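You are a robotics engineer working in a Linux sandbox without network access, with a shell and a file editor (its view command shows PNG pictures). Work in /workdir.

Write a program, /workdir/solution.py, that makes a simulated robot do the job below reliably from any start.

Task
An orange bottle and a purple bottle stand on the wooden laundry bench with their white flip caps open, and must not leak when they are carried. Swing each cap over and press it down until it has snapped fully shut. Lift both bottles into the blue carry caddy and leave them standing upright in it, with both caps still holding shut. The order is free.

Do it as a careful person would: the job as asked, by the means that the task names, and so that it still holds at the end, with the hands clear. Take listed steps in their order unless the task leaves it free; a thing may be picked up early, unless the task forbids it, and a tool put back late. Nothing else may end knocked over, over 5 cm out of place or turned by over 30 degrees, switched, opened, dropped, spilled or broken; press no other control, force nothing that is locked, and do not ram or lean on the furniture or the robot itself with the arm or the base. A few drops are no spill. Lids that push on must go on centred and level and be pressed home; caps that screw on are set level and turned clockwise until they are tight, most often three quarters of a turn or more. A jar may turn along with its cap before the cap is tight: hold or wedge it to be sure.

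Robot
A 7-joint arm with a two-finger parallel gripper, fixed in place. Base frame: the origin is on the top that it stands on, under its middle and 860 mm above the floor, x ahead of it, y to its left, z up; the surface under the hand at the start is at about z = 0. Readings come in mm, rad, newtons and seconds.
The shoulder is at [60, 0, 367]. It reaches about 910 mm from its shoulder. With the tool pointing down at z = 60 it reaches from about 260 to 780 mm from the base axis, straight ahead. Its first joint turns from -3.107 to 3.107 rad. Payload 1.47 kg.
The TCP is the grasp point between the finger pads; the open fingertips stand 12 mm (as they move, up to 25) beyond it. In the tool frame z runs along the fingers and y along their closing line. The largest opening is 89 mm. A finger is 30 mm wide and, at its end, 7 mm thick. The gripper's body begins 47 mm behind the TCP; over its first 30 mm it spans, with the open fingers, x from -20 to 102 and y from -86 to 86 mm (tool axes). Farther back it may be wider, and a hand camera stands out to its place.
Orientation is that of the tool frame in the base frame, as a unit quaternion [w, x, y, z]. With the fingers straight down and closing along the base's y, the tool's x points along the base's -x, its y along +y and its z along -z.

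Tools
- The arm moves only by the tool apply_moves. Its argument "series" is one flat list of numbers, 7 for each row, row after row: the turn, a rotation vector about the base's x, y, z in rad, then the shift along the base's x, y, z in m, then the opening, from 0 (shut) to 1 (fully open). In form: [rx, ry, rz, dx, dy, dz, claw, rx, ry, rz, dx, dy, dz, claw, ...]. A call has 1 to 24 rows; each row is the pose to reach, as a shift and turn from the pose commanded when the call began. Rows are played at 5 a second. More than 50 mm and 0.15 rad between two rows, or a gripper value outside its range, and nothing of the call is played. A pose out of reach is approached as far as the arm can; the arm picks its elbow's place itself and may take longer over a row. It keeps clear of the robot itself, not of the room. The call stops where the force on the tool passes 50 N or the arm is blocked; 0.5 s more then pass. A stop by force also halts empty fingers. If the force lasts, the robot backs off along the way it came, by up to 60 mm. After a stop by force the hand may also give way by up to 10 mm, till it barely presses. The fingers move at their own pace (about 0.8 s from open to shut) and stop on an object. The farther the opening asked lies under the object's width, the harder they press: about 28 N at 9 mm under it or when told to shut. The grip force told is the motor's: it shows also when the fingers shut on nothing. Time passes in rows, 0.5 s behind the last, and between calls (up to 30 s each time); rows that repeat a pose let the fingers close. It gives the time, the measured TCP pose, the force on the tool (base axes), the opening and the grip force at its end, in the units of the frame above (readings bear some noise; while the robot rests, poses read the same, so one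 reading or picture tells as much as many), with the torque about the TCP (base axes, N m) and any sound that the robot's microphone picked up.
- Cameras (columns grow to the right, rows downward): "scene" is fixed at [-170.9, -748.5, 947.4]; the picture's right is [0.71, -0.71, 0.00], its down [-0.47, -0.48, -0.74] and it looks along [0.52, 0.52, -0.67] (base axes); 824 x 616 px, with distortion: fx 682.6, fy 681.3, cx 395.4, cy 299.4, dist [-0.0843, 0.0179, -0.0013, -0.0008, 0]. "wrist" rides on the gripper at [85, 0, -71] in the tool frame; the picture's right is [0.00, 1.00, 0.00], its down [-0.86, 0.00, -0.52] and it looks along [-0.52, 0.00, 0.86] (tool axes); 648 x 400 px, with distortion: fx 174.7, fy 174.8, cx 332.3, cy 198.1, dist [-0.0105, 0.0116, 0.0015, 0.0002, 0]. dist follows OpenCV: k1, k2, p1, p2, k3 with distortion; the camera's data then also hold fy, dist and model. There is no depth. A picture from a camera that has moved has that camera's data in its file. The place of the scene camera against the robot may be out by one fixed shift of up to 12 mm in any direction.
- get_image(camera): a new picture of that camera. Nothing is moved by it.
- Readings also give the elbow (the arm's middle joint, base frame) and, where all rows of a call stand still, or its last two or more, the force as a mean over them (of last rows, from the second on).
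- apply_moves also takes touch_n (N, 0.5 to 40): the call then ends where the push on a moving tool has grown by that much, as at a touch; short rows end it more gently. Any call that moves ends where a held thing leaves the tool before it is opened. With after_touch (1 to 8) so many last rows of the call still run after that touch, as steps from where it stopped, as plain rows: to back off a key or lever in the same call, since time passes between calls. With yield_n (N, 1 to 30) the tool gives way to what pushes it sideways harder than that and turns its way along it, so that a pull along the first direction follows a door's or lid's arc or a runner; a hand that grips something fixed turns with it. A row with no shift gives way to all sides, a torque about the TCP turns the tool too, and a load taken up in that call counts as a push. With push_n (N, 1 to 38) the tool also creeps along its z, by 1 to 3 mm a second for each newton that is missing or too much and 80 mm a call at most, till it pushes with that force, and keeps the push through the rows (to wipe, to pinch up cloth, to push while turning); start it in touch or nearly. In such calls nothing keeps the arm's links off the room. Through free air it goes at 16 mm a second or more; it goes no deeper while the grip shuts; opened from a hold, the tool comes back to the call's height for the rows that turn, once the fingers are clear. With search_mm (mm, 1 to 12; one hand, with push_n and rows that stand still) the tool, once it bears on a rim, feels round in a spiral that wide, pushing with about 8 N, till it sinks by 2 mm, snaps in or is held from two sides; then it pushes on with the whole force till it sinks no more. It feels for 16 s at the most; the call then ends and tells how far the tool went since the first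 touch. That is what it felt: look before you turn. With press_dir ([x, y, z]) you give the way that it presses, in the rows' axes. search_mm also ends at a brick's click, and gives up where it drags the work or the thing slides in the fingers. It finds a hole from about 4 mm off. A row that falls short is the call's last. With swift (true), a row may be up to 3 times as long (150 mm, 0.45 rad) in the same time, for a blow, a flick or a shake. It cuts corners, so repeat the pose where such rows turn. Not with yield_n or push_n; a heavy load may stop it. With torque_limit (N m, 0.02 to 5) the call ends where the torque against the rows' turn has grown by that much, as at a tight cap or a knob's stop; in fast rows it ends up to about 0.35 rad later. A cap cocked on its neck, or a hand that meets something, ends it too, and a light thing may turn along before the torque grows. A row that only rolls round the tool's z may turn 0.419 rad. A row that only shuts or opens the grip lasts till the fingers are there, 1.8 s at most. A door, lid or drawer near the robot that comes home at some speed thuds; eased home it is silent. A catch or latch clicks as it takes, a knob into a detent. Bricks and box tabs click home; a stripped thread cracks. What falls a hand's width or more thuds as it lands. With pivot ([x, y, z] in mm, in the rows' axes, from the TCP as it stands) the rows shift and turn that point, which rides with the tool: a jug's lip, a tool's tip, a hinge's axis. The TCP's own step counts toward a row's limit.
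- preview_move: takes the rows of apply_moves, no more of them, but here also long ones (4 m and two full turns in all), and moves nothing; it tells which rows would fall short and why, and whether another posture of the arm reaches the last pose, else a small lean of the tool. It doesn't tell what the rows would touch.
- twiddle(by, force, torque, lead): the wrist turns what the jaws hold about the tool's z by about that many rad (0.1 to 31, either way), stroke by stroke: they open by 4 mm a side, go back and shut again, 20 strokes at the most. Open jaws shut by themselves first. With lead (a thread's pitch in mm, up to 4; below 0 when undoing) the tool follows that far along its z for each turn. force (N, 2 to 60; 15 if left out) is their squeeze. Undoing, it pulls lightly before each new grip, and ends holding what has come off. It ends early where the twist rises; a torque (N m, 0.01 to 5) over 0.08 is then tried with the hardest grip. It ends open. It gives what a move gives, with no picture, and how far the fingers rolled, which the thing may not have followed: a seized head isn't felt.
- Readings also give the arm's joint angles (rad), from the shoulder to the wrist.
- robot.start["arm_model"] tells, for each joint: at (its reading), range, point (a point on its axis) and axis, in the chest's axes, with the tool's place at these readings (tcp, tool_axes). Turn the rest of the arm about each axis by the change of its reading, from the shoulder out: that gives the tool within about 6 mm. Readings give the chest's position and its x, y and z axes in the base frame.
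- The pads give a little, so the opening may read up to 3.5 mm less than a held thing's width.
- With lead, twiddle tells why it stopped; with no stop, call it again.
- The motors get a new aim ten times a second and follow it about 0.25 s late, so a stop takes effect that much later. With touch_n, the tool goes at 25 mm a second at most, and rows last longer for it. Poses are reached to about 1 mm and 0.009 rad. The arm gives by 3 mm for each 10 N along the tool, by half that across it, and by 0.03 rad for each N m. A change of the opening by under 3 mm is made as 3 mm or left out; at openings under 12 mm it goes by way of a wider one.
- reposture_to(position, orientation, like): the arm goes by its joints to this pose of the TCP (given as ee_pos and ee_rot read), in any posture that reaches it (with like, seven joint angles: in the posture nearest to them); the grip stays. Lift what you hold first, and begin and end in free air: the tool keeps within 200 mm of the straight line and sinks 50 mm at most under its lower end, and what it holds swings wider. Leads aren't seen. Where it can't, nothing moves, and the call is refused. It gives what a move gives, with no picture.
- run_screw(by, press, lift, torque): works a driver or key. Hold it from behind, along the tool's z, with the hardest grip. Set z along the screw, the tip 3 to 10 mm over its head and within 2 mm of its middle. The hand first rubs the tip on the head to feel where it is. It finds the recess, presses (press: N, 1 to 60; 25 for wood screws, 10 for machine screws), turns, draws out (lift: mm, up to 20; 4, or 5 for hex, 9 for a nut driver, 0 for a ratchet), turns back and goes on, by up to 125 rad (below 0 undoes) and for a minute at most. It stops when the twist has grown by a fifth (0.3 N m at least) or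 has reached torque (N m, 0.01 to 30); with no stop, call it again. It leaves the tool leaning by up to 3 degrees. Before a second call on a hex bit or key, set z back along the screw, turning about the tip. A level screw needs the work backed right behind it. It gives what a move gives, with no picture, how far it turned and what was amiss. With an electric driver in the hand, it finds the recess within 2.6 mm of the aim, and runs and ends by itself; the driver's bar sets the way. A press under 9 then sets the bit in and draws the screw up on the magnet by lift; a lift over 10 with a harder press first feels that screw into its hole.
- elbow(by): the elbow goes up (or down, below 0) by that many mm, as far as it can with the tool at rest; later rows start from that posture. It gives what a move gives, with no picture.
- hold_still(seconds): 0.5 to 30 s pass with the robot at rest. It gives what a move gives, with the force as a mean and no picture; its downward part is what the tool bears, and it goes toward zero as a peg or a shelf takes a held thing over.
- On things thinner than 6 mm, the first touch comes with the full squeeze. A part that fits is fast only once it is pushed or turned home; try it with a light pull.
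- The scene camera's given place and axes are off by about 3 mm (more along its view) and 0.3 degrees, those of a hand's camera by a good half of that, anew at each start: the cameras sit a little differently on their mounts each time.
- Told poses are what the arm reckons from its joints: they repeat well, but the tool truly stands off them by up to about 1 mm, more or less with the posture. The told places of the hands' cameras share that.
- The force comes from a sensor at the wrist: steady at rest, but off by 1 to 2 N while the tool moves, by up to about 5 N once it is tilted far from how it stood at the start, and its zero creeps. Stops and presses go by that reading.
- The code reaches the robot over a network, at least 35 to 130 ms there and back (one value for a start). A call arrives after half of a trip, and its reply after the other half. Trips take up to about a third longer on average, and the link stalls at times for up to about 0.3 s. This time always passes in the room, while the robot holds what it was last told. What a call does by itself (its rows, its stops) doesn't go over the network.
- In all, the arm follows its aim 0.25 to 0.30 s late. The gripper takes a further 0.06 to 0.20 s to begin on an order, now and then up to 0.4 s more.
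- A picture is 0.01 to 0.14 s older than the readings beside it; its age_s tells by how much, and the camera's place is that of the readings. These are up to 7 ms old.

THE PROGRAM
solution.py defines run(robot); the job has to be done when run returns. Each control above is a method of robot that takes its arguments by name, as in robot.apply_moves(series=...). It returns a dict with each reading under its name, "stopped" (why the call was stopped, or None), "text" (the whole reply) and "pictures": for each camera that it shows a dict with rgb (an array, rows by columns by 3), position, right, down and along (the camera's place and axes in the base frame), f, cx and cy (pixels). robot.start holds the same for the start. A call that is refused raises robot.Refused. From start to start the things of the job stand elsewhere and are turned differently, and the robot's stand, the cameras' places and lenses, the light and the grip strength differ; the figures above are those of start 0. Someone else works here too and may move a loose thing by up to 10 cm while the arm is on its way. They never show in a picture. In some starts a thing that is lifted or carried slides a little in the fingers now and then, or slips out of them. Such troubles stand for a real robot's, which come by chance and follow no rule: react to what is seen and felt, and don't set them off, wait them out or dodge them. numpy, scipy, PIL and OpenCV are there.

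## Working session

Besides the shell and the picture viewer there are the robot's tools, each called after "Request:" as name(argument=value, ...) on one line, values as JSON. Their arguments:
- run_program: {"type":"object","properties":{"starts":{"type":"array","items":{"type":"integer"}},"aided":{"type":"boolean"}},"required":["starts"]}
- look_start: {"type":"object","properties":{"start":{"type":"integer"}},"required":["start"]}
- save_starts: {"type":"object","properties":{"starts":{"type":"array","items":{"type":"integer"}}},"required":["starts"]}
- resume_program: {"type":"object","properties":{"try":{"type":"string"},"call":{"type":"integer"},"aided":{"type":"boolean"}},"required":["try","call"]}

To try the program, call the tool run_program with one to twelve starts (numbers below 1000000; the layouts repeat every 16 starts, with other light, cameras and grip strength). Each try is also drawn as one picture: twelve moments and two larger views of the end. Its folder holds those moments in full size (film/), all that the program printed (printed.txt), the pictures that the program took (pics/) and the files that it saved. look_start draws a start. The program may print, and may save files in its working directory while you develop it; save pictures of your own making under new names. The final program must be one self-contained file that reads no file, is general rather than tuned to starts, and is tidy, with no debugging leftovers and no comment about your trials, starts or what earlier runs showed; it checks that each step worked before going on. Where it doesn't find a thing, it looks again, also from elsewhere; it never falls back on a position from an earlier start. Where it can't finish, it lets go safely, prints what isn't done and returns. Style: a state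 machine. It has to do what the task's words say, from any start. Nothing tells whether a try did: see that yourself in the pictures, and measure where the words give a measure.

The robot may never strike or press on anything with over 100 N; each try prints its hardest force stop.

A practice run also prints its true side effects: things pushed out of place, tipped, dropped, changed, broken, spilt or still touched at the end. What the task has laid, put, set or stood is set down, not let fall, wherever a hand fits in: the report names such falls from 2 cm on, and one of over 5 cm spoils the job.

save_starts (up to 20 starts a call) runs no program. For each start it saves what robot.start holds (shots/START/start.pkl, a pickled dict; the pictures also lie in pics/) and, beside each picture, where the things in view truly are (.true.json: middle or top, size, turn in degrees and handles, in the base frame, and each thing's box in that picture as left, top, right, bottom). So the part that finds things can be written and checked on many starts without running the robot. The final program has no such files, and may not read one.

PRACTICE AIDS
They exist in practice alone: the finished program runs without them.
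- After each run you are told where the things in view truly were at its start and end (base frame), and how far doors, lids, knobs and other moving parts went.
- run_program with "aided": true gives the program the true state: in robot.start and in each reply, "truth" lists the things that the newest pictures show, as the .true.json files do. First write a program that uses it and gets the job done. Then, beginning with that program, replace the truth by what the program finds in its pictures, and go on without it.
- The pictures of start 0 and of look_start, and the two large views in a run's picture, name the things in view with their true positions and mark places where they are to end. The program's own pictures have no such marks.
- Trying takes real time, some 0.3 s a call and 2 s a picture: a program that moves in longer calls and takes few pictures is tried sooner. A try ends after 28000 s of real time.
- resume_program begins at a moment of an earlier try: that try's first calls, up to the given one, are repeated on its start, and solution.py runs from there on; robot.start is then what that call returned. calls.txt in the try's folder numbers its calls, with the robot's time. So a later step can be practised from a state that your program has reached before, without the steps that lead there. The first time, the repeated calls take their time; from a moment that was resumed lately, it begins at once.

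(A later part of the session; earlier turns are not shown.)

```bash
cd /workdir/dev; ls -la . ../runs; cat p0_head.py p1_shapes.py p2_vision.py
```

```text
.:
total 88
drwxr-xr-x 2 agent agent  4096 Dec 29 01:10 .
drwxr-xr-x 7 agent agent  4096 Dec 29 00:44 ..
-rw-r--r-- 1 agent agent  2153 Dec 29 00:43 base.py
-rw-r--r-- 1 agent agent   851 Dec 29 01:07 data.py
-rw-r--r-- 1 agent agent  1960 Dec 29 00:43 e1.py
-rw-r--r-- 1 agent agent   973 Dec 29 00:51 e2.py
-rw-r--r-- 1 agent agent   977 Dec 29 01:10 ev_b.py
-rw-r--r-- 1 agent agent   581 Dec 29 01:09 ld.py
-rw-r--r-- 1 agent agent   791 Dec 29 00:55 p0_head.py
-rw-r--r-- 1 agent agent  4441 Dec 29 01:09 p1_shapes.py
-rw-r--r-- 1 agent agent 10725 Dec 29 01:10 p2_vision.py
-rw-r--r-- 1 agent agent  6675 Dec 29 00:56 p3_arm.py
-rw-r--r-- 1 agent agent  5026 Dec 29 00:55 p4_plan.py
-rw-r--r-- 1 agent agent   463 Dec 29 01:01 sheet.py
-rw-r--r-- 1 agent agent  5119 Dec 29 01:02 stub_job.py
-rw-r--r-- 1 agent agent  1457 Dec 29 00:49 vis.py

../runs:
total 72
drwxr-xr-x 18 agent agent 4096 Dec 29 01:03 .
drwxr-xr-x  7 agent agent 4096 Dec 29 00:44 ..
drwxr-xr-x  4 agent agent 4096 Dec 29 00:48 002_start8
drwxr-xr-x  4 agent agent 4096 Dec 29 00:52 003_start3
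drwxr-xr-x  4 agent agent 4096 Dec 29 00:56 004_start0
drwxr-xr-x  4 agent agent 4096 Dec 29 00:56 004_start10
drwxr-xr-x  4 agent agent 4096 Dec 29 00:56 004_start5
drwxr-xr-x  4 agent agent 4096 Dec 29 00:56 004_start7
drwxr-xr-x  4 agent agent 4096 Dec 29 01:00 005_start10
drwxr-xr-x  4 agent agent 4096 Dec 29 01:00 005_start5
drwxr-xr-x  4 agent agent 4096 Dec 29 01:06 006_start0
drwxr-xr-x  4 agent agent 4096 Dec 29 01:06 006_start1
drwxr-xr-x  4 agent agent 4096 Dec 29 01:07 006_start11
drwxr-xr-x  4 agent agent 4096 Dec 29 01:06 006_start13
drwxr-xr-x  4 agent agent 4096 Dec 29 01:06 006_start2
drwxr-xr-x  4 agent agent 4096 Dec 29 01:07 006_start4
drwxr-xr-x  4 agent agent 4096 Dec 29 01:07 006_start7
drwxr-xr-x  4 agent agent 4096 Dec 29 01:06 006_start9
"""Snap the flip caps of two bottles shut and stand the bottles in the carry caddy.

Lengths are in mm and angles in rad, in the robot's base frame. A hand pose is
[x, y, z, heading, lean]: the TCP, the bearing of the hand's camera side, and how far
the fingers tilt from straight down toward that bearing. The closing line stays level.
"""
import itertools
from dataclasses import dataclass, field

import cv2
import numpy as np
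from scipy.spatial.transform import Rotation

UP = np.array([0.0, 0.0, 1.0])
rad = np.radians


def wrap(angle):
    return (angle + np.pi) % (2 * np.pi) - np.pi


def bearing(angle):
    return np.array([np.cos(angle), np.sin(angle), 0.0])


def about_z(angle):
    c, s = np.cos(angle), np.sin(angle)
    return np.array([[c, -s, 0], [s, c, 0], [0, 0, 1]])


# ---------------------------------------------------------------- shapes of the things

CAP_RADIUS, COLLAR_HEIGHT, FLAP_THICKNESS = 17.0, 21.0, 8.0
HALF_WIDTH, HALF_DEPTH = 34.0, 20.0


def oval(a, b, z, power=2.0, count=24):
    t = np.linspace(0, 2 * np.pi, count, endpoint=False)
    c, s = np.cos(t), np.sin(t)
    return np.c_[a * np.sign(c) * abs(c) ** (2 / power), b * np.sign(s) * abs(s) ** (2 / power),
                 np.full(count, z)]


def rounded_rectangle(a, b, radius, z):
    arcs = oval(radius, radius, z, count=20) @ about_z(np.pi / 20)
    return arcs + np.sign(arcs) * [a - radius, b - radius, 0]


def rectangle_distance(x, y, a, b, radius):
    dx, dy = abs(x) - a + radius, abs(y) - b + radius
    return corner_distance(dx, dy) - radius


def corner_distance(u, v):
    """Signed distance to the quadrant where both u and v are negative."""
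    return np.hypot(np.maximum(u, 0), np.maximum(v, 0)) + np.minimum(np.maximum(u, v), 0)


FLAP = np.vstack([oval(CAP_RADIUS, CAP_RADIUS, 0), oval(CAP_RADIUS, CAP_RADIUS, FLAP_THICKNESS),
                  [[-5, -20, 5], [5, -20, 5]]]) - [0, CAP_RADIUS, 0]


@dataclass(eq=False)
class Bottle:
    """Own frame: origin under the middle, x along the broad face, the hinge on the +y side."""
    colour: str
    height: float           # top of the collar, where the flap is hinged
    profile: tuple          # (z, half width, half depth) of the body
    squareness: float
    pos: np.ndarray = None
    rot: np.ndarray = None
    flap: float = rad(70)
    snapped: bool = False
    tries: dict = field(default_factory=dict)

    def __post_init__(self):
        self.body = np.vstack([oval(a, b, z, self.squareness) for z, a, b in self.profile])
        self.collar = np.vstack([oval(CAP_RADIUS, CAP_RADIUS, self.height - drop)
                                 for drop in (0, COLLAR_HEIGHT)])
        self.outline = np.vstack([oval(HALF_WIDTH, HALF_DEPTH, z, self.squareness, 16)
                                  for z in (0, 40, self.height - 35)])

    @property
    def upright(self):
        return self.rot[2, 2] > 0.9

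    @property
    def yaw(self):
        return np.arctan2(self.rot[1, 0], self.rot[0, 0])

    @property
    def middle(self):
        return self.pos + self.rot[:, 2] * self.height / 2

    def lid(self, angle):
        """Points of the flap and its thumb tab when it stands open by this angle."""
        c, s = np.cos(angle), np.sin(angle)
        return FLAP @ np.array([[1, 0, 0], [0, c, -s], [0, s, c]]) + [0, CAP_RADIUS, self.height]

    def distance(self, points):
        x, y, z = np.moveaxis((points - self.pos) @ self.rot, -1, 0)
        body = corner_distance(rectangle_distance(x, y, HALF_WIDTH, HALF_DEPTH, 12),
                               np.maximum(z - self.height + COLLAR_HEIGHT, -z))
        top = self.height + FLAP_THICKNESS + 32 * np.sin(min(self.flap, np.pi / 2))
        return np.minimum(body, corner_distance(np.hypot(x, y) - 23, np.maximum(z - top, -z)))


def make_bottles():
    return [Bottle("orange", 132, ((0, 31, 17), (4, 34, 20), (96, 34, 20), (105, 31, 19), (111, 18, 16)), 4.0),
            Bottle("purple", 122, ((0, 28, 16), (5, 31, 18), (50, 34, 20), (80, 33, 19.5), (92, 28, 18),
                                   (101, 17, 16)), 2.3)]


class Caddy:
    """Own frame: origin under the middle, x along the divider that carries the handle."""
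    RIM, FLOOR, HANDLE = 121.0, 4.0, 210.0
    TUB = np.vstack([rounded_rectangle(178, 128, 28, RIM - 2), rounded_rectangle(162, 112, 22, 0)])
    DIVIDER = np.array([[x * side, y, z] for x, z in ((174, RIM), (104, HANDLE - 4), (90, HANDLE))
                        for side in (-1, 1) for y in (-5, 5)])

    def __init__(self):
        self.pos = self.rot = None

    def local(self, points):
        return (points - self.pos) @ self.rot

    def contains(self, point):
        x, y, _ = self.local(point)
        return abs(x) < 170 and abs(y) < 120

    def distance(self, points):
        x, y, z = np.moveaxis(self.local(points), -1, 0)
        outside = rectangle_distance(x, y, 180, 130, 28)
        inset = 21 - 13 * np.clip(z / self.RIM, 0, 1)
        wall = corner_distance(np.maximum(outside, -outside - inset), z - self.RIM)
        above = np.maximum(z - self.HANDLE, 0.68 * (z - self.HANDLE) + 0.73 * (abs(x) - 100))
        divider = corner_distance(np.maximum(abs(y) - 6, abs(x) - 178), above)
        return np.minimum(wall, divider)


# ---------------------------------------------------------------- seeing

ON_BODY, ON_CAP, ON_EDGE = (1, 0, 0), (0, 1, 0), (0, 0, 1)
EW=float(os.environ.get('EW',4))


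def ramp(value, low, high):
    return np.clip((value - low) / (high - low), 0, 1)


class View:
    """An undistorted picture with, for each colour, how much every pixel looks like it (0 to 1)."""

    def __init__(self, picture, on_hand):
        self.on_hand = on_hand
        self.origin = np.asarray(picture["position"], float)
        self.axes = np.array([picture["right"], picture["down"], picture["along"]], float)
        self.focal = np.array([picture["f"], picture.get("fy", picture["f"])])
        self.centre = np.array([picture["cx"], picture["cy"]])
        matrix = np.r_[np.c_[np.diag(self.focal), self.centre], [[0, 0, 1]]]
        rgb = cv2.undistort(np.ascontiguousarray(picture["rgb"]), matrix,
                            np.asarray(picture.get("dist", np.zeros(5)), float))
        rgb = cv2.GaussianBlur(rgb.astype(np.float32), (0, 0), 0.7)
        if on_hand:
            rgb[int(self.centre[1] + 0.72 * self.focal[1]):] = 0     # the gripper's white housing
        r, g, b = np.moveaxis(rgb, 2, 0)
        bright, spread = rgb.max(2), np.ptp(rgb, axis=2)
        red, blue = np.log((r + 8) / (g + 8)), np.log((b + 8) / (g + 8))
        warm = np.log((r + 40) ** 2 / ((g + 40) * (b + 40)))
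        wood = warm[(warm > 0.45) & (warm < 1.4) & (blue < -0.25) & (bright > 90)]
        warm -= max(np.median(wood) - 0.7, 0) * 0.7 if wood.size > 2000 else 0
        slope = np.hypot(*(cv2.Sobel(np.log(rgb + 30), cv2.CV_32F, *d) / 8 for d in ((1, 0), (0, 1)))).max(2)
        self.edges = slope / (slope + 0.08)
        self.lit = ramp(bright, 14, 30)
        self.colours = {
            "orange": ramp(warm, 1.1, 1.4) * ramp(-blue, 0.15, 0.4),
            "purple": ramp(red, 0.18, 0.36) * ramp(blue, 0.2, 0.4),
            "blue": ramp(red, 0.2, 0.05) * ramp(blue, 0.2, 0.4),
            "white": ramp(spread, 65, 40) * ramp(spread / (bright + 1), 0.38, 0.26) * ramp(bright, 60, 110),
        }

    def project(self, points):
        local = (points - self.origin) @ self.axes.T
        return local[..., :2] / np.maximum(local[..., 2:], 8) * self.focal + self.centre

    def at_height(self, pixel, z):
        ray = np.r_[(pixel - self.centre) / self.focal, 1] @ self.axes
        return self.origin + ray * (z - self.origin[2]) / min(ray[2], -1e-3)

    def scale(self, point):
        """Pixels to the millimetre at a point."""
        return self.focal[0] / max((point - self.origin) @ self.axes[2], 40)

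    def shows(self, point):
        column, row = self.project(point).astype(int)
        rows, columns = self.lit.shape
        return 0 <= column < columns and 0 <= row < (0.8 * rows if self.on_hand else rows)

    def blobs(self, colour, z, least_area, most_area):
        """Where at height z the patches of a colour lie whose area (square mm) is in range."""
        mask = (self.colours[colour] * self.lit > 0.5).astype(np.uint8)
        mask = cv2.morphologyEx(mask, cv2.MORPH_CLOSE, np.ones((5, 5), np.uint8))
        _, _, stats, centroids = cv2.connectedComponentsWithStats(mask)
        found = []
        for index in 1 + np.argsort(-stats[1:, cv2.CC_STAT_AREA])[:12]:
            point = self.at_height(centroids[index], z)
            area = stats[index, cv2.CC_STAT_AREA] / self.scale(point) ** 2
            if least_area < area < most_area and point[0] > -150 and np.hypot(*point[:2]) < 1250:
                found.append(point)
        return found[:5]


class Window:
    """The part of a view round one place, in which drawn silhouettes are scored."""

    def __init__(self, view, middle, radius, size, body, cap):
        self.view = view
        reach = np.array(list(itertools.product((-1, 1), repeat=3))) * radius
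        corners = np.clip(view.project(middle + reach), 0, view.lit.shape[::-1])
        self.corner, extent = corners.min(0), np.ptp(corners, axis=0) + 2
        self.zoom = size / np.sqrt(extent.prod())
        warp = np.c_[np.eye(2), -self.corner] * self.zoom
        layers = np.dstack([body, cap, (view.edges - 0.3) * np.float32(EW * self.zoom)])
        self.evidence = cv2.warpAffine(layers, warp, tuple((extent * self.zoom).astype(int) + 1))
        self.canvas = np.zeros_like(self.evidence)

    def score(self, parts):
        """Evidence, in pixels of the view, under convex parts that are painted far to near."""
        self.canvas[:] = 0
        for points, paint in parts:
            pixels = np.clip((self.view.project(points) - self.corner) * self.zoom, -2e4, 2e4)
            hull = cv2.convexHull((pixels * 16).astype(np.int32))
            cv2.fillConvexPoly(self.canvas, hull, paint, shift=4)
            cv2.polylines(self.canvas, [hull], True, ON_EDGE, shift=4)
        return float(np.vdot(self.canvas, self.evidence)) / self.zoom ** 2

    def area(self):
        return float(self.canvas.sum()) / self.zoom ** 2

    def overflow(self):
        """Share of the band round the last silhouette that has the thing's colour too."""
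        inside = (self.canvas.sum(2) > 0).astype(np.uint8)
        width = int(np.sqrt(inside.sum()) / 4) * 2 + 3
        band = cv2.dilate(inside, np.ones((width, width), np.uint8)) > inside
        return float((self.evidence[band, 0] > 0.3).mean()) if band.any() else 1.0


def climb(score, start, steps, halvings):
    """Compass search for a maximum; a step of zero holds that value fixed."""
    best, values, steps = score(start), np.array(start, float), np.array(steps, float)
    for _ in range(halvings + 1):
        for _ in range(12):
            before = best
            for index, sign in itertools.product(np.flatnonzero(steps), (1, -1)):
                trial = values.copy()
                trial[index] += sign * steps[index]
                value = score(trial)
                if value > best:
                    best, values = value, trial
            if best == before:
                break
        steps /= 2
    return best, values


@dataclass
class Sighting:
    pos: np.ndarray
    rot: np.ndarray
    match: float
    flap: float = 0.0


class BottleFit:
    """Fits a bottle's outline, given as [x, y, z of its middle, yaw, tip, roll, flap], to views."""

    def __init__(self, bottle, views, middle):
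        self.bottle = bottle
        self.windows = []
        for view in views:
            colour, white, blue = (view.colours[name] for name in (bottle.colour, "white", "blue"))
            body = (colour - 0.7 * (1 - colour) * (1 - 0.6 * np.maximum(white, blue))) * view.lit
            cap = (1.3 * white - 0.3 - 0.7 * np.maximum(colour, blue)) * view.lit
            self.windows.append(Window(view, middle, np.array([90, 90, 100]), 230, body, cap))

    def frame(self, values):
        c, s = np.cos(values[4]), np.sin(values[4])
        rot = about_z(values[3]) @ np.array([[c, 0, s], [0, 1, 0], [-s, 0, c]]) @ about_z(values[5])
        return values[:3] - rot[:, 2] * self.bottle.height / 2, rot

    def score(self, values):
        if not 0 <= values[6] <= rad(150):
            return -np.inf
        bottle, (pos, rot) = self.bottle, self.frame(values)
        parts = [(points @ rot.T + pos, paint) for points, paint in
                 ((bottle.body, ON_BODY), (bottle.collar, ON_CAP), (bottle.lid(values[6]), ON_CAP))]
        cap_in_front = [(w.view.origin - pos) @ rot[:, 2] > bottle.height - COLLAR_HEIGHT for w in self.windows]
        return sum(w.score(parts if front else parts[::-1]) for w, front in zip(self.windows, cap_in_front))

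    def best(self, seeds, steps):
        rough = [climb(self.score, seed, np.array(steps) * [1, 1, 0, 0, 0, 0, 0], 1) for seed in seeds]
        rough.sort(key=lambda fit: -fit[0])
        score, values = max((climb(self.score, seed, np.array(steps) / 2, 3) for _, seed in rough[:4]),
                            key=lambda fit: fit[0])
        self.score(values)
        match = score / (sum(w.area() for w in self.windows) + 1) - 2 * min(w.overflow() for w in self.windows)
        return Sighting(*self.frame(values), match, values[6])

    def standing(self, point, floor, flaps):
        seeds = [np.array([*point[:2], floor + self.bottle.height / 2, yaw, 0, 0, flap])
                 for flap in flaps for yaw in np.arange(0, np.pi * (2 if flap else 1), np.pi / 4)]
        return self.best(seeds, [8, 8, 0, 0.4, 0, 0, 0.4])

    def fallen(self, point):
        seeds = [np.array([*point[:2], z, yaw, np.pi / 2, roll, 0])
                 for roll, z in ((np.pi / 2, HALF_DEPTH), (0, HALF_WIDTH)) for yaw in np.arange(12) * np.pi / 6]
        free = float(len(self.windows) > 1)
        return self.best(seeds, [12, 12, 6 * free, 0.3, 0.2 * free, 0.3 * free, 0])


def fit_caddy(views, seeds, stickiness=0.0):
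    """Best sighting from seeds [x, y, yaw]; stickiness holds on to a seed where the views say little."""
    windows = []
    for view in views:
        colours = view.colours
        neutral = np.maximum.reduce([colours["orange"], colours["purple"], colours["blue"]])
        windows.append(Window(view, np.r_[seeds[0][:2], 100], np.array([320, 320, 110]), 380,
                              (colours["blue"] - (1 - neutral)) * view.lit, 0 * neutral))

    def score(values):
        rot, pos = about_z(values[2]), np.r_[values[:2], 0]
        parts = [(points @ rot.T + pos, ON_BODY) for points in (Caddy.TUB, Caddy.DIVIDER)]
        shift = np.linalg.norm((values - seeds[0]) * [1, 1, 150])
        return sum(window.score(parts) for window in windows) - stickiness * shift

    _, values = max((climb(score, seed, [24, 24, 0.16], 1) for seed in seeds), key=lambda fit: fit[0])
    best, values = climb(score, values, [6, 6, 0.04], 3)
    score(values)
    match = best / (sum(window.area() for window in windows) + 1)
    return Sighting(np.r_[values[:2], 0], about_z(values[2]), match)


def find_caddy(views):
    sightings = [fit_caddy([view], [np.r_[point[:2], yaw] for yaw in np.arange(4) * np.pi / 4])
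                 for view in views for point in view.blobs("blue", 90, 30000, 250000)]
    return max(sightings, key=lambda sighting: sighting.match, default=None)


def find_bottle(bottle, views, flaps, may_lie):
    """All places in the views where the bottle may be, the likeliest first."""
    sightings = []
    for view in views:
        for point in view.blobs(bottle.colour, 65, 350, 16000):
            fit = BottleFit(bottle, [view], point)
            sightings.append(fit.standing(point, 0, flaps))
            if may_lie:
                sightings.append(fit.fallen(view.at_height(view.project(point), HALF_DEPTH)))
    return sorted(sightings, key=lambda sighting: -sighting.match)
```

```bash
cd /workdir/dev; cat p3_arm.py p4_plan.py
```

```text
# ---------------------------------------------------------------- the arm

FULL_OPENING, SHUT_TIP = 89.0, 24.3
SHOULDER = np.array([60.0, 0.0, 367.0])
ARM_LENGTH, WRIST_BACK, WRIST_OFFSET = 648.0, 247.0, 76.0


def hand_axes(poses):
    """Tool axes, as matrix columns, of one pose or an array of poses."""
    heading, lean = poses[..., 3], poses[..., 4]
    ch, sh, cl, sl = np.cos(heading), np.sin(heading), np.cos(lean), np.sin(lean)
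    return np.stack([np.stack([ch * cl, sh, ch * sl], -1), np.stack([sh * cl, -ch, sh * sl], -1),
                     np.stack([sl, 0 * sl, -cl], -1)], -2)


def carried(poses, points):
    """Where points that are given in the tool frame lie at each of the poses."""
    return points @ np.swapaxes(hand_axes(poses), -1, -2) + poses[..., None, :3]


def shifted(poses, shift):
    return poses + np.r_[shift, 0, 0]


def hand_points(opening):
    """Points over the outside of the gripper, its linkage and its camera, in the tool frame."""
    def box(xs, ys, zs):
        return np.array(list(itertools.product(xs, ys, zs)), float)

    half = opening / 2
    tip = np.sqrt(55 ** 2 - (half - 9) ** 2) - 30
    edge = np.array([[half + 14, tip - 10], [half + 18, tip - 44], [58 + 0.3 * opening, -40 - 0.3 * opening]])
    edge = np.vstack([np.linspace(edge[0], edge[1], 3, endpoint=False), np.linspace(edge[1], edge[2], 4)])
    finger = np.vstack([box((-15, 0, 15), (half + 7,), tip - np.array([0, 14, 28, 44]))]
                       + [box((-9, 9), (y,), (z,)) for y, z in edge])
    across = np.linspace(-51, 51, 8)
    housing = [box((-depth, depth), across, (z,)) for depth, z in ((24, -47), (28, -70), (31, -95), (36, -130))]
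    return np.vstack([finger, finger * [1, -1, 1], *housing, box((0,), (-51, 51), (-47, -70, -95)),
                      oval(42, 42, -165, count=10), oval(42, 42, -210, count=10),
                      box((-56, -44), (-18, 0, 18), (-83, -118)), box((60,), (0,), (-104,)),
                      box((74,), (-13, 13), (-79,)), box((95,), (-13, 0, 13), (-66,)),
                      box((107,), (-13, 13), (-87,))])


def from_shoulder(poses):
    """Radius and bearing of the TCP round the first joint, and the heading against that bearing."""
    x, y = poses[..., 0] - SHOULDER[0], poses[..., 1] - SHOULDER[1]
    angle = np.arctan2(y, x)
    return np.hypot(x, y), angle, wrap(poses[..., 3] - angle)


def strain(poses):
    """Cost of a pose for the arm: stretched out, folded onto itself or with the wrist wound up."""
    axis = hand_axes(poses)[..., 2]
    back = poses[..., :3] - WRIST_BACK * axis - SHOULDER
    along = (back * axis).sum(-1)
    aside = np.sqrt((back ** 2).sum(-1) - along ** 2)
    spare = ARM_LENGTH - np.hypot(along, aside - WRIST_OFFSET)
    near = np.hypot(back[..., 0], back[..., 1])
    winding = abs(from_shoulder(poses)[2])
    cost = (np.maximum(45 - spare, 0) / 20) ** 2 + (np.maximum(250 - near, 0) / 40) ** 2 + (winding / 1.8) ** 4
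    return np.where((spare > 3) & (winding < rad(160)), cost, np.inf)


def straight(start, end, step):
    turn = wrap(end[3] - start[3])
    change = np.r_[end[:3] - start[:3], turn, end[4] - start[4]]
    count = int(np.ceil(max(np.linalg.norm(change[:3]) / step, np.linalg.norm(change[3:]) / 0.12, 1)))
    return start + np.outer(np.arange(1, count + 1) / count, change)


def swing(start, end, step):
    """Path round the first joint that turns the hand the way the wrist allows."""
    a, b = (np.array([*from_shoulder(pose), pose[2], pose[4]]) for pose in (start, end))
    change = b - a
    length = np.linalg.norm([change[0], max(a[0], b[0]) * change[1], change[3]])
    count = int(np.ceil(max(length / step, np.hypot(change[1] + change[2], change[4]) / 0.12, 1)))
    radius, angle, heading, z, lean = (a + np.outer(np.arange(1, count + 1) / count, change)).T
    return np.c_[SHOULDER[0] + radius * np.cos(angle), SHOULDER[1] + radius * np.sin(angle), z,
                 angle + heading, lean]


class Arm:
    """Plays paths of hand poses and keeps the newest readings."""

    def __init__(self, robot):
        self.robot = robot
        self.readings = robot.start
        self.claw = min(robot.start["opening"] / FULL_OPENING, 1.0)
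        self.heard = ""

    def note(self, reply):
        self.readings = reply
        self.heard += "".join(line for line in reply["text"].splitlines() if line.startswith("heard"))
        return reply

    @property
    def pos(self):
        return np.array(self.readings["ee_pos"], float)

    @property
    def rot(self):
        return Rotation.from_quat(np.roll(self.readings["ee_rot"], -1)).as_matrix()

    @property
    def pose(self):
        rot = self.rot
        return np.r_[self.pos, np.arctan2(rot[0, 1], -rot[1, 1]), np.arctan2(rot[2, 0], -rot[2, 2])]

    @property
    def opening(self):
        return self.readings["opening"]

    def rows(self, path):
        turns = Rotation.from_matrix(hand_axes(path) @ self.rot.T).as_rotvec()
        return np.c_[turns, (path[:, :3] - self.pos) / 1000, np.full(len(path), self.claw)].ravel().tolist()

    def reaches(self, path):
        sparse = path[np.unique(np.linspace(0, len(path) - 1, 24).round().astype(int))]
        try:
            return "fall short" not in self.robot.preview_move(series=self.rows(sparse))["text"]
        except self.robot.Refused:
            return False

    def follow(self, path, **guard):
        """True if the path was played to its end."""
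        for part in np.array_split(path, -(-len(path) // 22)):
            part = np.vstack([straight(self.pose, part[0], 48), part[1:]])[:24]
            reply = self.note(self.robot.apply_moves(series=self.rows(part), **guard))
            if reply["stopped"] or np.linalg.norm(self.pos - part[-1, :3]) > 6:
                return False
        return True

    def move(self, pose, step=40, **guard):
        return self.follow(straight(self.pose, pose, step), **guard)

    def rise(self, height, step=30):
        return self.move(shifted(self.pose, UP * height), step)

    def set_opening(self, opening):
        self.claw = min(opening / FULL_OPENING, 1.0)
        self.note(self.robot.apply_moves(series=[0, 0, 0, 0, 0, 0, self.claw] * 3))

    def unwind(self, pose):
        """Go by the joints to the posture with the elbow up and the wrist in mid range."""
        quat = np.roll(Rotation.from_matrix(hand_axes(pose)).as_quat(), 1)
        like = [float(from_shoulder(pose)[1]), 0, 0, 1.5, 0, 1.5, 0]
        self.note(self.robot.reposture_to(position=pose[:3].tolist(), orientation=quat.tolist(), like=like))

    def picture(self, camera):
        return self.robot.get_image(camera=camera)["pictures"][camera]


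# ---------------------------------------------------------------- planning

GRIP_BELOW_HINGE = 24.0
APPROACH_OPENING, GRIP_OPENING, RELEASE_OPENING = 72.0, 24.0, 52.0
CARRY_HEIGHT = Caddy.RIM + 35
LEANS = rad([0, 10, 20, 30, 40, -10, -20])


def clearance(poses, points, obstacles):
    """Least distance, for each pose, between tool-frame points and the obstacles."""
    placed = carried(poses, points).astype(np.float32)
    return np.min([thing.distance(placed).min(-1) for thing in obstacles], axis=0)


def tightness(gap, wanted=16.0, least=2.0):
    return np.where(gap > least, (np.maximum(wanted - gap, 0) / 5) ** 2, np.inf)


def ranked(poses, cost):
    order = np.argsort(cost)
    order = order[np.isfinite(cost[order])]
    return poses[order], cost[order]


def held_points(bottle, pose):
    """The outline of a bottle in the tool frame of a hand that grips it at this pose."""
    return (bottle.outline @ bottle.rot.T + bottle.pos - pose[:3]) @ hand_axes(pose)


def viewing_poses(target, obstacles):
    """Poses from which the hand camera looks down on a point from close by."""
    poses = []
    for turn, lean, height in itertools.product(rad(np.arange(-120, 121, 30)), rad([0, 20, 35]), (235, 275)):
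        heading = from_shoulder(np.r_[target, 0, 0])[1] + turn
        poses.append([*(target - bearing(heading) * 110 * np.tan(lean))[:2], height, heading, lean])
    poses = np.array(poses)
    cost = strain(poses) + tightness(clearance(poses, hand_points(FULL_OPENING), obstacles), 35, 12)
    return ranked(poses, cost + poses[:, 4] + poses[:, 2] / 100 + abs(from_shoulder(poses)[2]) / 4)[0]


def sweep_paths(bottle, obstacles):
    """Paths on which the shut fingertips come down behind the flap and fold it over, best first."""
    front = -bottle.rot[:, 1]
    behind = min(-48.0, 38 * np.cos(bottle.flap) - 50)
    low = 27 * np.sin(max(bottle.flap, np.pi / 2))
    stations = [(behind, 65), (behind, low), (-16, 27), (-6, 25), (1, 19), (5, 14)]
    if bottle.flap < rad(25):
        stations = [(5, 65), (5, 22)]
    tips = bottle.pos + np.array([front * ahead + UP * (bottle.height + above) for ahead, above in stations])
    paths = []
    for heading, lean in itertools.product(bottle.yaw + rad(np.arange(0, 360, 15)), rad([0, 15, 30])):
        lowest_edge = hand_axes(np.r_[0, 0, 0, heading, lean]) @ [-15.0 * (lean > 0), 0, SHUT_TIP]
        paths.append(np.c_[tips - lowest_edge, np.tile([heading, lean], (len(tips), 1))])
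    paths = np.array(paths)
    gap = clearance(paths, hand_points(0), obstacles).min(1)
    askew = abs(np.sin(paths[:, 0, 3] - bottle.yaw))
    return ranked(paths, strain(paths).max(1) + tightness(gap, 25) + 4 * paths[:, 0, 4] + askew)[0]


def placements(caddy, load, grip_height, lean, others):
    """Poses that stand a load on the caddy's floor, with their costs, best first."""
    spots = np.array([[x, y * side, Caddy.FLOOR + grip_height] for x in np.arange(-120, 121, 12)
                      for y in (50, 57, 64, 71) for side in (-1, 1)]) @ caddy.rot.T + caddy.pos
    headings = np.arctan2(caddy.rot[1, 0], caddy.rot[0, 0]) + rad(np.arange(0, 360, 15))
    poses = np.array([[*spot, heading, lean] for spot in spots for heading in headings])
    cost = np.maximum(strain(poses), strain(shifted(poses, UP * CARRY_HEIGHT)))
    for points in (load, hand_points(RELEASE_OPENING)):
        poses, cost = ranked(poses, cost)
        cost = cost + tightness(clearance(poses, points, [caddy, *others]))
    return ranked(poses, cost + caddy.local(poses[:, :3]) @ caddy.local(SHOULDER * [1, 1, 0]) * -1e-5)


def grasps(bottle, caddy, others):
    """Grips across the bottle's flat faces that also suit setting it down in the caddy, best first."""
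    height = bottle.height - GRIP_BELOW_HINGE
    poses, costs = [], []
    for lean in LEANS:
        pair = np.array([[*(bottle.pos + UP * height), bottle.yaw + half, lean] for half in (0, np.pi)])
        cost = np.maximum(strain(pair), strain(shifted(pair, UP * CARRY_HEIGHT))) + 2 * abs(lean)
        cost = cost + tightness(clearance(pair, hand_points(APPROACH_OPENING), [caddy, *others]))
        if np.isfinite(cost).any():
            setting = placements(caddy, held_points(bottle, pair[0]), height, lean, others)[1]
            poses.append(pair)
            costs.append(cost + (setting[0] if len(setting) else np.inf))
    return ranked(np.vstack(poses), np.concatenate(costs))[0] if poses else []


def route(start, end, points, obstacles, least_height, step):
    """Up, across and down: the lowest such path that keeps the points clear of the obstacles."""
    for lift in range(0, 200, 15):
        ends = np.array([start, end])
        bottom = carried(ends, points)[..., 2].min(1)
        ends[:, 2] += np.maximum(least_height + lift - bottom, 0)
        across = swing(ends[0], ends[1], step)
        if clearance(across, points, obstacles).min() > 18:
            break
    return np.vstack([straight(start, ends[0], step), ends[:1], across, ends[1:], straight(ends[1], end, step)])
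```

```bash
cd /workdir/dev; cat stub_job.py ld.py data.py vis.py ev_b.py sheet.py ../summ.py
```

```text
import pickle, json
LOG=[];TRUTH={}
NAMES={'orange':'collar gel','purple':'brush rinse'}
class Job:
    def __init__(self, robot):
        self.robot=robot; self.arm=Arm(robot); self.bottles=make_bottles(); self.caddy=Caddy(); self.bottle=None
        self.upd(robot.start)
    def upd(self,o):
        for t in o['truth']: TRUTH[t['name']]=t
    def look(self,tag,cam='wrist'):
        o=self.robot.get_image(camera=cam);pic=o['pictures'][cam];self.upd(o)
        LOG.append(dict(tag=tag,who=self.bottle and self.bottle.colour,cam=cam,pic=pic,p=self.arm.pos,R=self.arm.rot,opening=self.arm.opening,truth=json.loads(json.dumps(TRUTH))))
        for o,n in [(b,NAMES[b.colour]+' bottle') for b in self.bottles]+[(self.caddy,'carry caddy')]:
            t=TRUTH[n];new=np.r_[t['centre'][:2],t['foot_top_z'][0]]
            if o.pos is not None and np.linalg.norm(new-o.pos)>4 and (tag not in('lifted','over','down') or o is not self.bottle): self.say('moved',tag,n,o.pos,t['centre'],t['yaw'],t['tilt'])
            o.pos=new;o.rot=about_z(rad(t['yaw']))
            if o is not self.caddy: o.flap=rad(TRUTH[NAMES[o.colour]+' flip cap']['now']);o.tilt=t['tilt']
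    def say(self,*a): print('%.1f'%self.arm.readings['t'],*a,file=open('log.txt','a'))
    def others(self): return [b for b in self.bottles if b is not self.bottle]
    def things(self): return [self.caddy,*self.bottles]
    def travel(self,poses,load=None,tail=lambda p:[]):
        arm=self.arm;pts=hand_points(arm.claw*FULL_OPENING)
        for k,pose in enumerate(poses[:12]):
            if load is None: path=route(arm.pose,pose,pts,self.things(),190,45)
            else: path=route(arm.pose,pose,np.vstack([pts,load]),[self.caddy,*self.others()],CARRY_HEIGHT,30)
            if arm.reaches(np.vstack([path,*tail(k)])):
                ok=arm.follow(path)
                if k or not ok: self.say('travel',k,ok,arm.readings['stopped'] if not ok else '')
                return k if ok else None
        self.say('no reach')
    def run(self):
        arm=self.arm;self.look('start','scene')
        a=from_shoulder(np.r_[self.caddy.pos,0,0])[1]
        home=np.r_[(SHOULDER+bearing(a)*380)[:2],340,a,0]
        arm.move(np.r_[home[:3],arm.pose[3:]]);arm.unwind(home);self.look('home');self.look('home','scene')
        for b in self.bottles:
            self.bottle=b;arm.claw=1
            self.travel(viewing_poses(b.pos,self.things()));self.look('view')
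            for _ in range(3):
                paths=sweep_paths(b,[self.caddy,*self.others()]);was=b.pos.copy()
                H=paths[:,0].copy();H[:,:3]=b.pos+UP*(b.height+80)
                k=self.travel(H,tail=lambda k:[paths[k]])
                self.look('presweep')
                if np.linalg.norm(was-b.pos)<4: break
            P=paths[k];arm.heard=''
            arm.claw=0;arm.move(P[0],12);arm.move(P[1],15)
            ok=arm.follow(np.vstack([straight(p,q,5) for p,q in zip(P[1:],P[2:])]),touch_n=6)
            h0=arm.heard
            arm.move(shifted(P[-1],-UP*20),2.5,touch_n=22)
            self.say('press',ok,h0,'|',arm.heard,'height',round(arm.pos[2]-P[-1][2]+14,1),np.degrees(P[0,3:]).round())
            arm.rise(20);arm.claw=1;arm.move(H[k],8);self.look('postpress');self.say('flap',np.degrees(b.flap))
        for b in self.bottles:
            self.bottle=b;arm.claw=APPROACH_OPENING/FULL_OPENING
            for _ in range(3):
                G=grasps(b,self.caddy,self.others());was=b.pos.copy()
                k=self.travel(shifted(G,UP*75),tail=lambda k:[G[k]])
                self.look('pregrasp')
                if np.linalg.norm(was-b.pos)<4: break
            g=G[k];ok=arm.move(g,10,touch_n=5);f0=arm.readings['contact_force']
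            arm.set_opening(GRIP_OPENING);self.say('grip',ok,arm.opening,arm.readings['grip_force'],f0,arm.readings['contact_force'],np.degrees(g[4]).round())
            self.look('gripped')
            load=held_points(b,g)
            ok=arm.rise(40);self.say('lift',ok,arm.opening,arm.readings['contact_force'],arm.readings['stopped']);self.look('lifted')
            for _ in range(3):
                P,c=placements(self.caddy,load,g[2],g[4],self.others());was=self.caddy.pos.copy()
                k=self.travel(shifted(P,UP*(CARRY_HEIGHT-4)),load,tail=lambda k:[P[k]])
                self.look('over');self.say('over',arm.opening,arm.readings['contact_force'])
                if k is None or np.linalg.norm(was-self.caddy.pos)<4: break
            if k is None or arm.opening<30:
                self.say('LOST',arm.heard);self.look('lost','scene');continue
            arm.move(shifted(P[k],UP*65),25);arm.move(shifted(P[k],-UP*12),8,touch_n=4)
            self.say('down',round(arm.pos[2]-P[k][2],1),arm.readings['contact_force'],arm.opening,arm.readings['stopped'][:60] if arm.readings['stopped'] else None)
            self.look('down')
            arm.set_opening(RELEASE_OPENING);arm.rise(140);self.look('released')
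        self.look('end','scene')
def run(robot):
    np.set_printoptions(precision=1,suppress=True,linewidth=200)
    try: Job(robot).run()
    finally: pickle.dump(LOG,open('log.pkl','wb'))
import sys,time,os;sys.path.insert(0,'/workdir/dev');from vis import start,overlay;from data import *
exec(''.join(open(f'/workdir/dev/{n}.py').read() for n in ('p0_head','p1_shapes','p2_vision','p3_arm','p4_plan')))
np.set_printoptions(precision=2,suppress=True,linewidth=200);cv2.setNumThreads(1)
def false(v):
    c=v.colours;im=sum(c[n][...,None]*np.array(k) for n,k in (('orange',(0,128,255)),('purple',(255,0,200)),('blue',(200,80,0)),('white',(255,255,255))))
    return np.clip((im+30)*v.lit[...,None],0,255).astype(np.uint8)
def yawof(R): return np.arctan2(R[1,0],R[0,0])
import glob,pickle,numpy as np
from scipy.spatial.transform import Rotation
NAMES={'orange':'collar gel','purple':'brush rinse'}
def rz(a): return Rotation.from_euler('z',a,degrees=True).as_matrix()
def true_pose(T,colour):
    t=T[NAMES[colour]+' bottle'];c=np.array(t['centre']);h=t['size'][2];f=T.get(NAMES[colour]+' flip cap')
    if t['tilt']<8: R=rz(t['yaw'])
    else:
        x=-np.array(f['axis']);x/=np.linalg.norm(x);v=np.array(f['pivot'])-c;v-=x*(v@x)
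        v/=np.linalg.norm(v);z=Rotation.from_rotvec(x*np.arctan2(17,h/2)).apply(v);R=np.c_[x,np.cross(z,x),z]
    return c-R[:,2]*h/2,R,np.radians(f['now']) if f else 0
def logs(pat):
    for d in sorted(sum((glob.glob('/workdir/runs/'+p) for p in pat.split()),[])):
        try: L=pickle.load(open(d+'/log.pkl','rb'))
        except Exception: continue
        yield d.split('/')[-1],L
import numpy as np, cv2, pickle, json
def project(c,P):
    d=np.asarray(P,float)-c['position']
    z=np.maximum(d@c['along'],1e-3);x=d@c['right']/z;y=d@c['down']/z
    k1,k2,p1,p2,k3=c['dist'];r=x*x+y*y;g=1+k1*r+k2*r*r+k3*r**3
    return np.stack([c['f']*(x*g+2*p1*x*y+p2*(r+2*x*x))+c['cx'],c['fy']*(y*g+p1*(r+2*y*y)+2*p2*x*y)+c['cy']],-1)
def place(P,x,y,yaw):
    c,s=np.cos(yaw),np.sin(yaw);return P@np.array([[c,s,0],[-s,c,0],[0,0,1]])+[x,y,0]
def rrect(a,b,r,z,n=6):
    o=[]
    for k,(sx,sy) in enumerate(((1,1),(-1,1),(-1,-1),(1,-1))):
        t=np.linspace(0,np.pi/2,n)+k*np.pi/2
        o.append(np.c_[sx*(a-r)+r*np.cos(t),sy*(b-r)+r*np.sin(t),np.full(n,z)])
    return np.vstack(o)
def dens(P,n=6):
    Q=np.vstack([P,P[:1]]);return np.vstack([np.linspace(Q[i],Q[i+1],n,endpoint=False) for i in range(len(P))])
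def start(s):
    st=pickle.load(open(f'/workdir/shots/{s}/start.pkl','rb'));T={}
    for c in ('scene','wrist'):
        for t in json.load(open(f'/workdir/shots/{s}/pics/000_{c}.true.json'))['things']: T[t['name']]=t
    return st,T
def overlay(c,curves,k,box):
    x0,y0,x1,y1=[int(v) for v in box]
    im=cv2.warpAffine(c['rgb'][:,:,::-1].copy(),np.array([[k,0,-x0*k],[0,k,-y0*k]],float),((x1-x0)*k,(y1-y0)*k),flags=cv2.INTER_CUBIC)
    for P,col in curves:
        uv=(project(c,P)-[x0,y0])*k if P.shape[1]==3 else (P-[x0,y0])*k
        cv2.polylines(im,[np.round(uv*16).astype(np.int32)],True,col,1,cv2.LINE_AA,4)
    return im
exec(open('/workdir/dev/ld.py').read())
B={b.colour:b for b in make_bottles()};rng=np.random.default_rng(0);res={};bad=[]
for d,L in logs(sys.argv[1]):
    for i,l in enumerate(L):
        if l['cam']!='wrist' or l['tag'] not in('view','presweep','postpress','pregrasp','released'): continue
        b=B[l['who']];p,R,fl=true_pose(l['truth'],b.colour);v=View(l['pic'],True)
        t=time.time();g=p+np.r_[rng.normal(0,6,2),0]
        s=BottleFit(b,[v],g+UP*75).standing(g,p[2],(0,rad(70)));t=time.time()-t
        dy=wrap(yawof(s.rot)-yawof(R));
        if fl<.1: dy=wrap(2*dy)/2
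        e=[np.linalg.norm((s.pos-p)[:2]),abs(np.degrees(dy)),abs(np.degrees(s.flap-fl)),s.match,t]
        res.setdefault((l['tag'],b.colour),[]).append(e)
        if e[0]>4 or e[1]>12 or e[2]>20: bad.append((d,i,l['tag'],b.colour,np.array(e)))
for k,v in sorted(res.items()): v=np.array(v);print(k,len(v),'mean',v.mean(0),'max',v.max(0)[:3],'minmatch %.2f'%v[:,3].min())
for b in bad: print(*b)
import cv2,numpy as np,pickle,sys
L=pickle.load(open(f'/workdir/runs/{sys.argv[1]}/log.pkl','rb'))
tags=sys.argv[2].split(',')
W=[l for l in L if l['tag'] in tags and l['cam']=='wrist']
ims=[]
for l in W:
    im=l['pic']['rgb'][:340,100:560,::-1].copy();cv2.putText(im,f"{l['tag']} {l['who']}",(5,20),0,.6,(0,255,0),2);ims.append(im)
while len(ims)%4: ims.append(ims[0]*0)
cv2.imwrite('/tmp/w.png',np.vstack([np.hstack(ims[i:i+4]) for i in range(0,len(ims),4)]))
import json,pickle,sys,numpy as np
for s in map(int,sys.argv[1:]):
    st=pickle.load(open(f'shots/{s}/start.pkl','rb'))
    T={}
    for c in ('scene','wrist'):
        for t in json.load(open(f'shots/{s}/pics/000_{c}.true.json'))['things']: T[t['name']]=t
    print('==',s,st['ee_pos'],st['ee_rot'],st['pictures']['scene']['position'],st['pictures']['scene']['along'],st['pictures']['scene']['f'],st['pictures']['wrist']['f'], st['joint angles'])
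    for n,t in T.items():
        if 'cap' in n: print('   ',n,t['centre'],'piv',t['pivot'],'ax',t['axis'],'h',t['handles'],t['now'],t['shut_open'])
        elif 'bottle' in n or 'caddy' in n: print('   ',n,t['centre'],t['size'],t['yaw'],t['foot_top_z'])
        else: print('       other',n,t['centre'])
```

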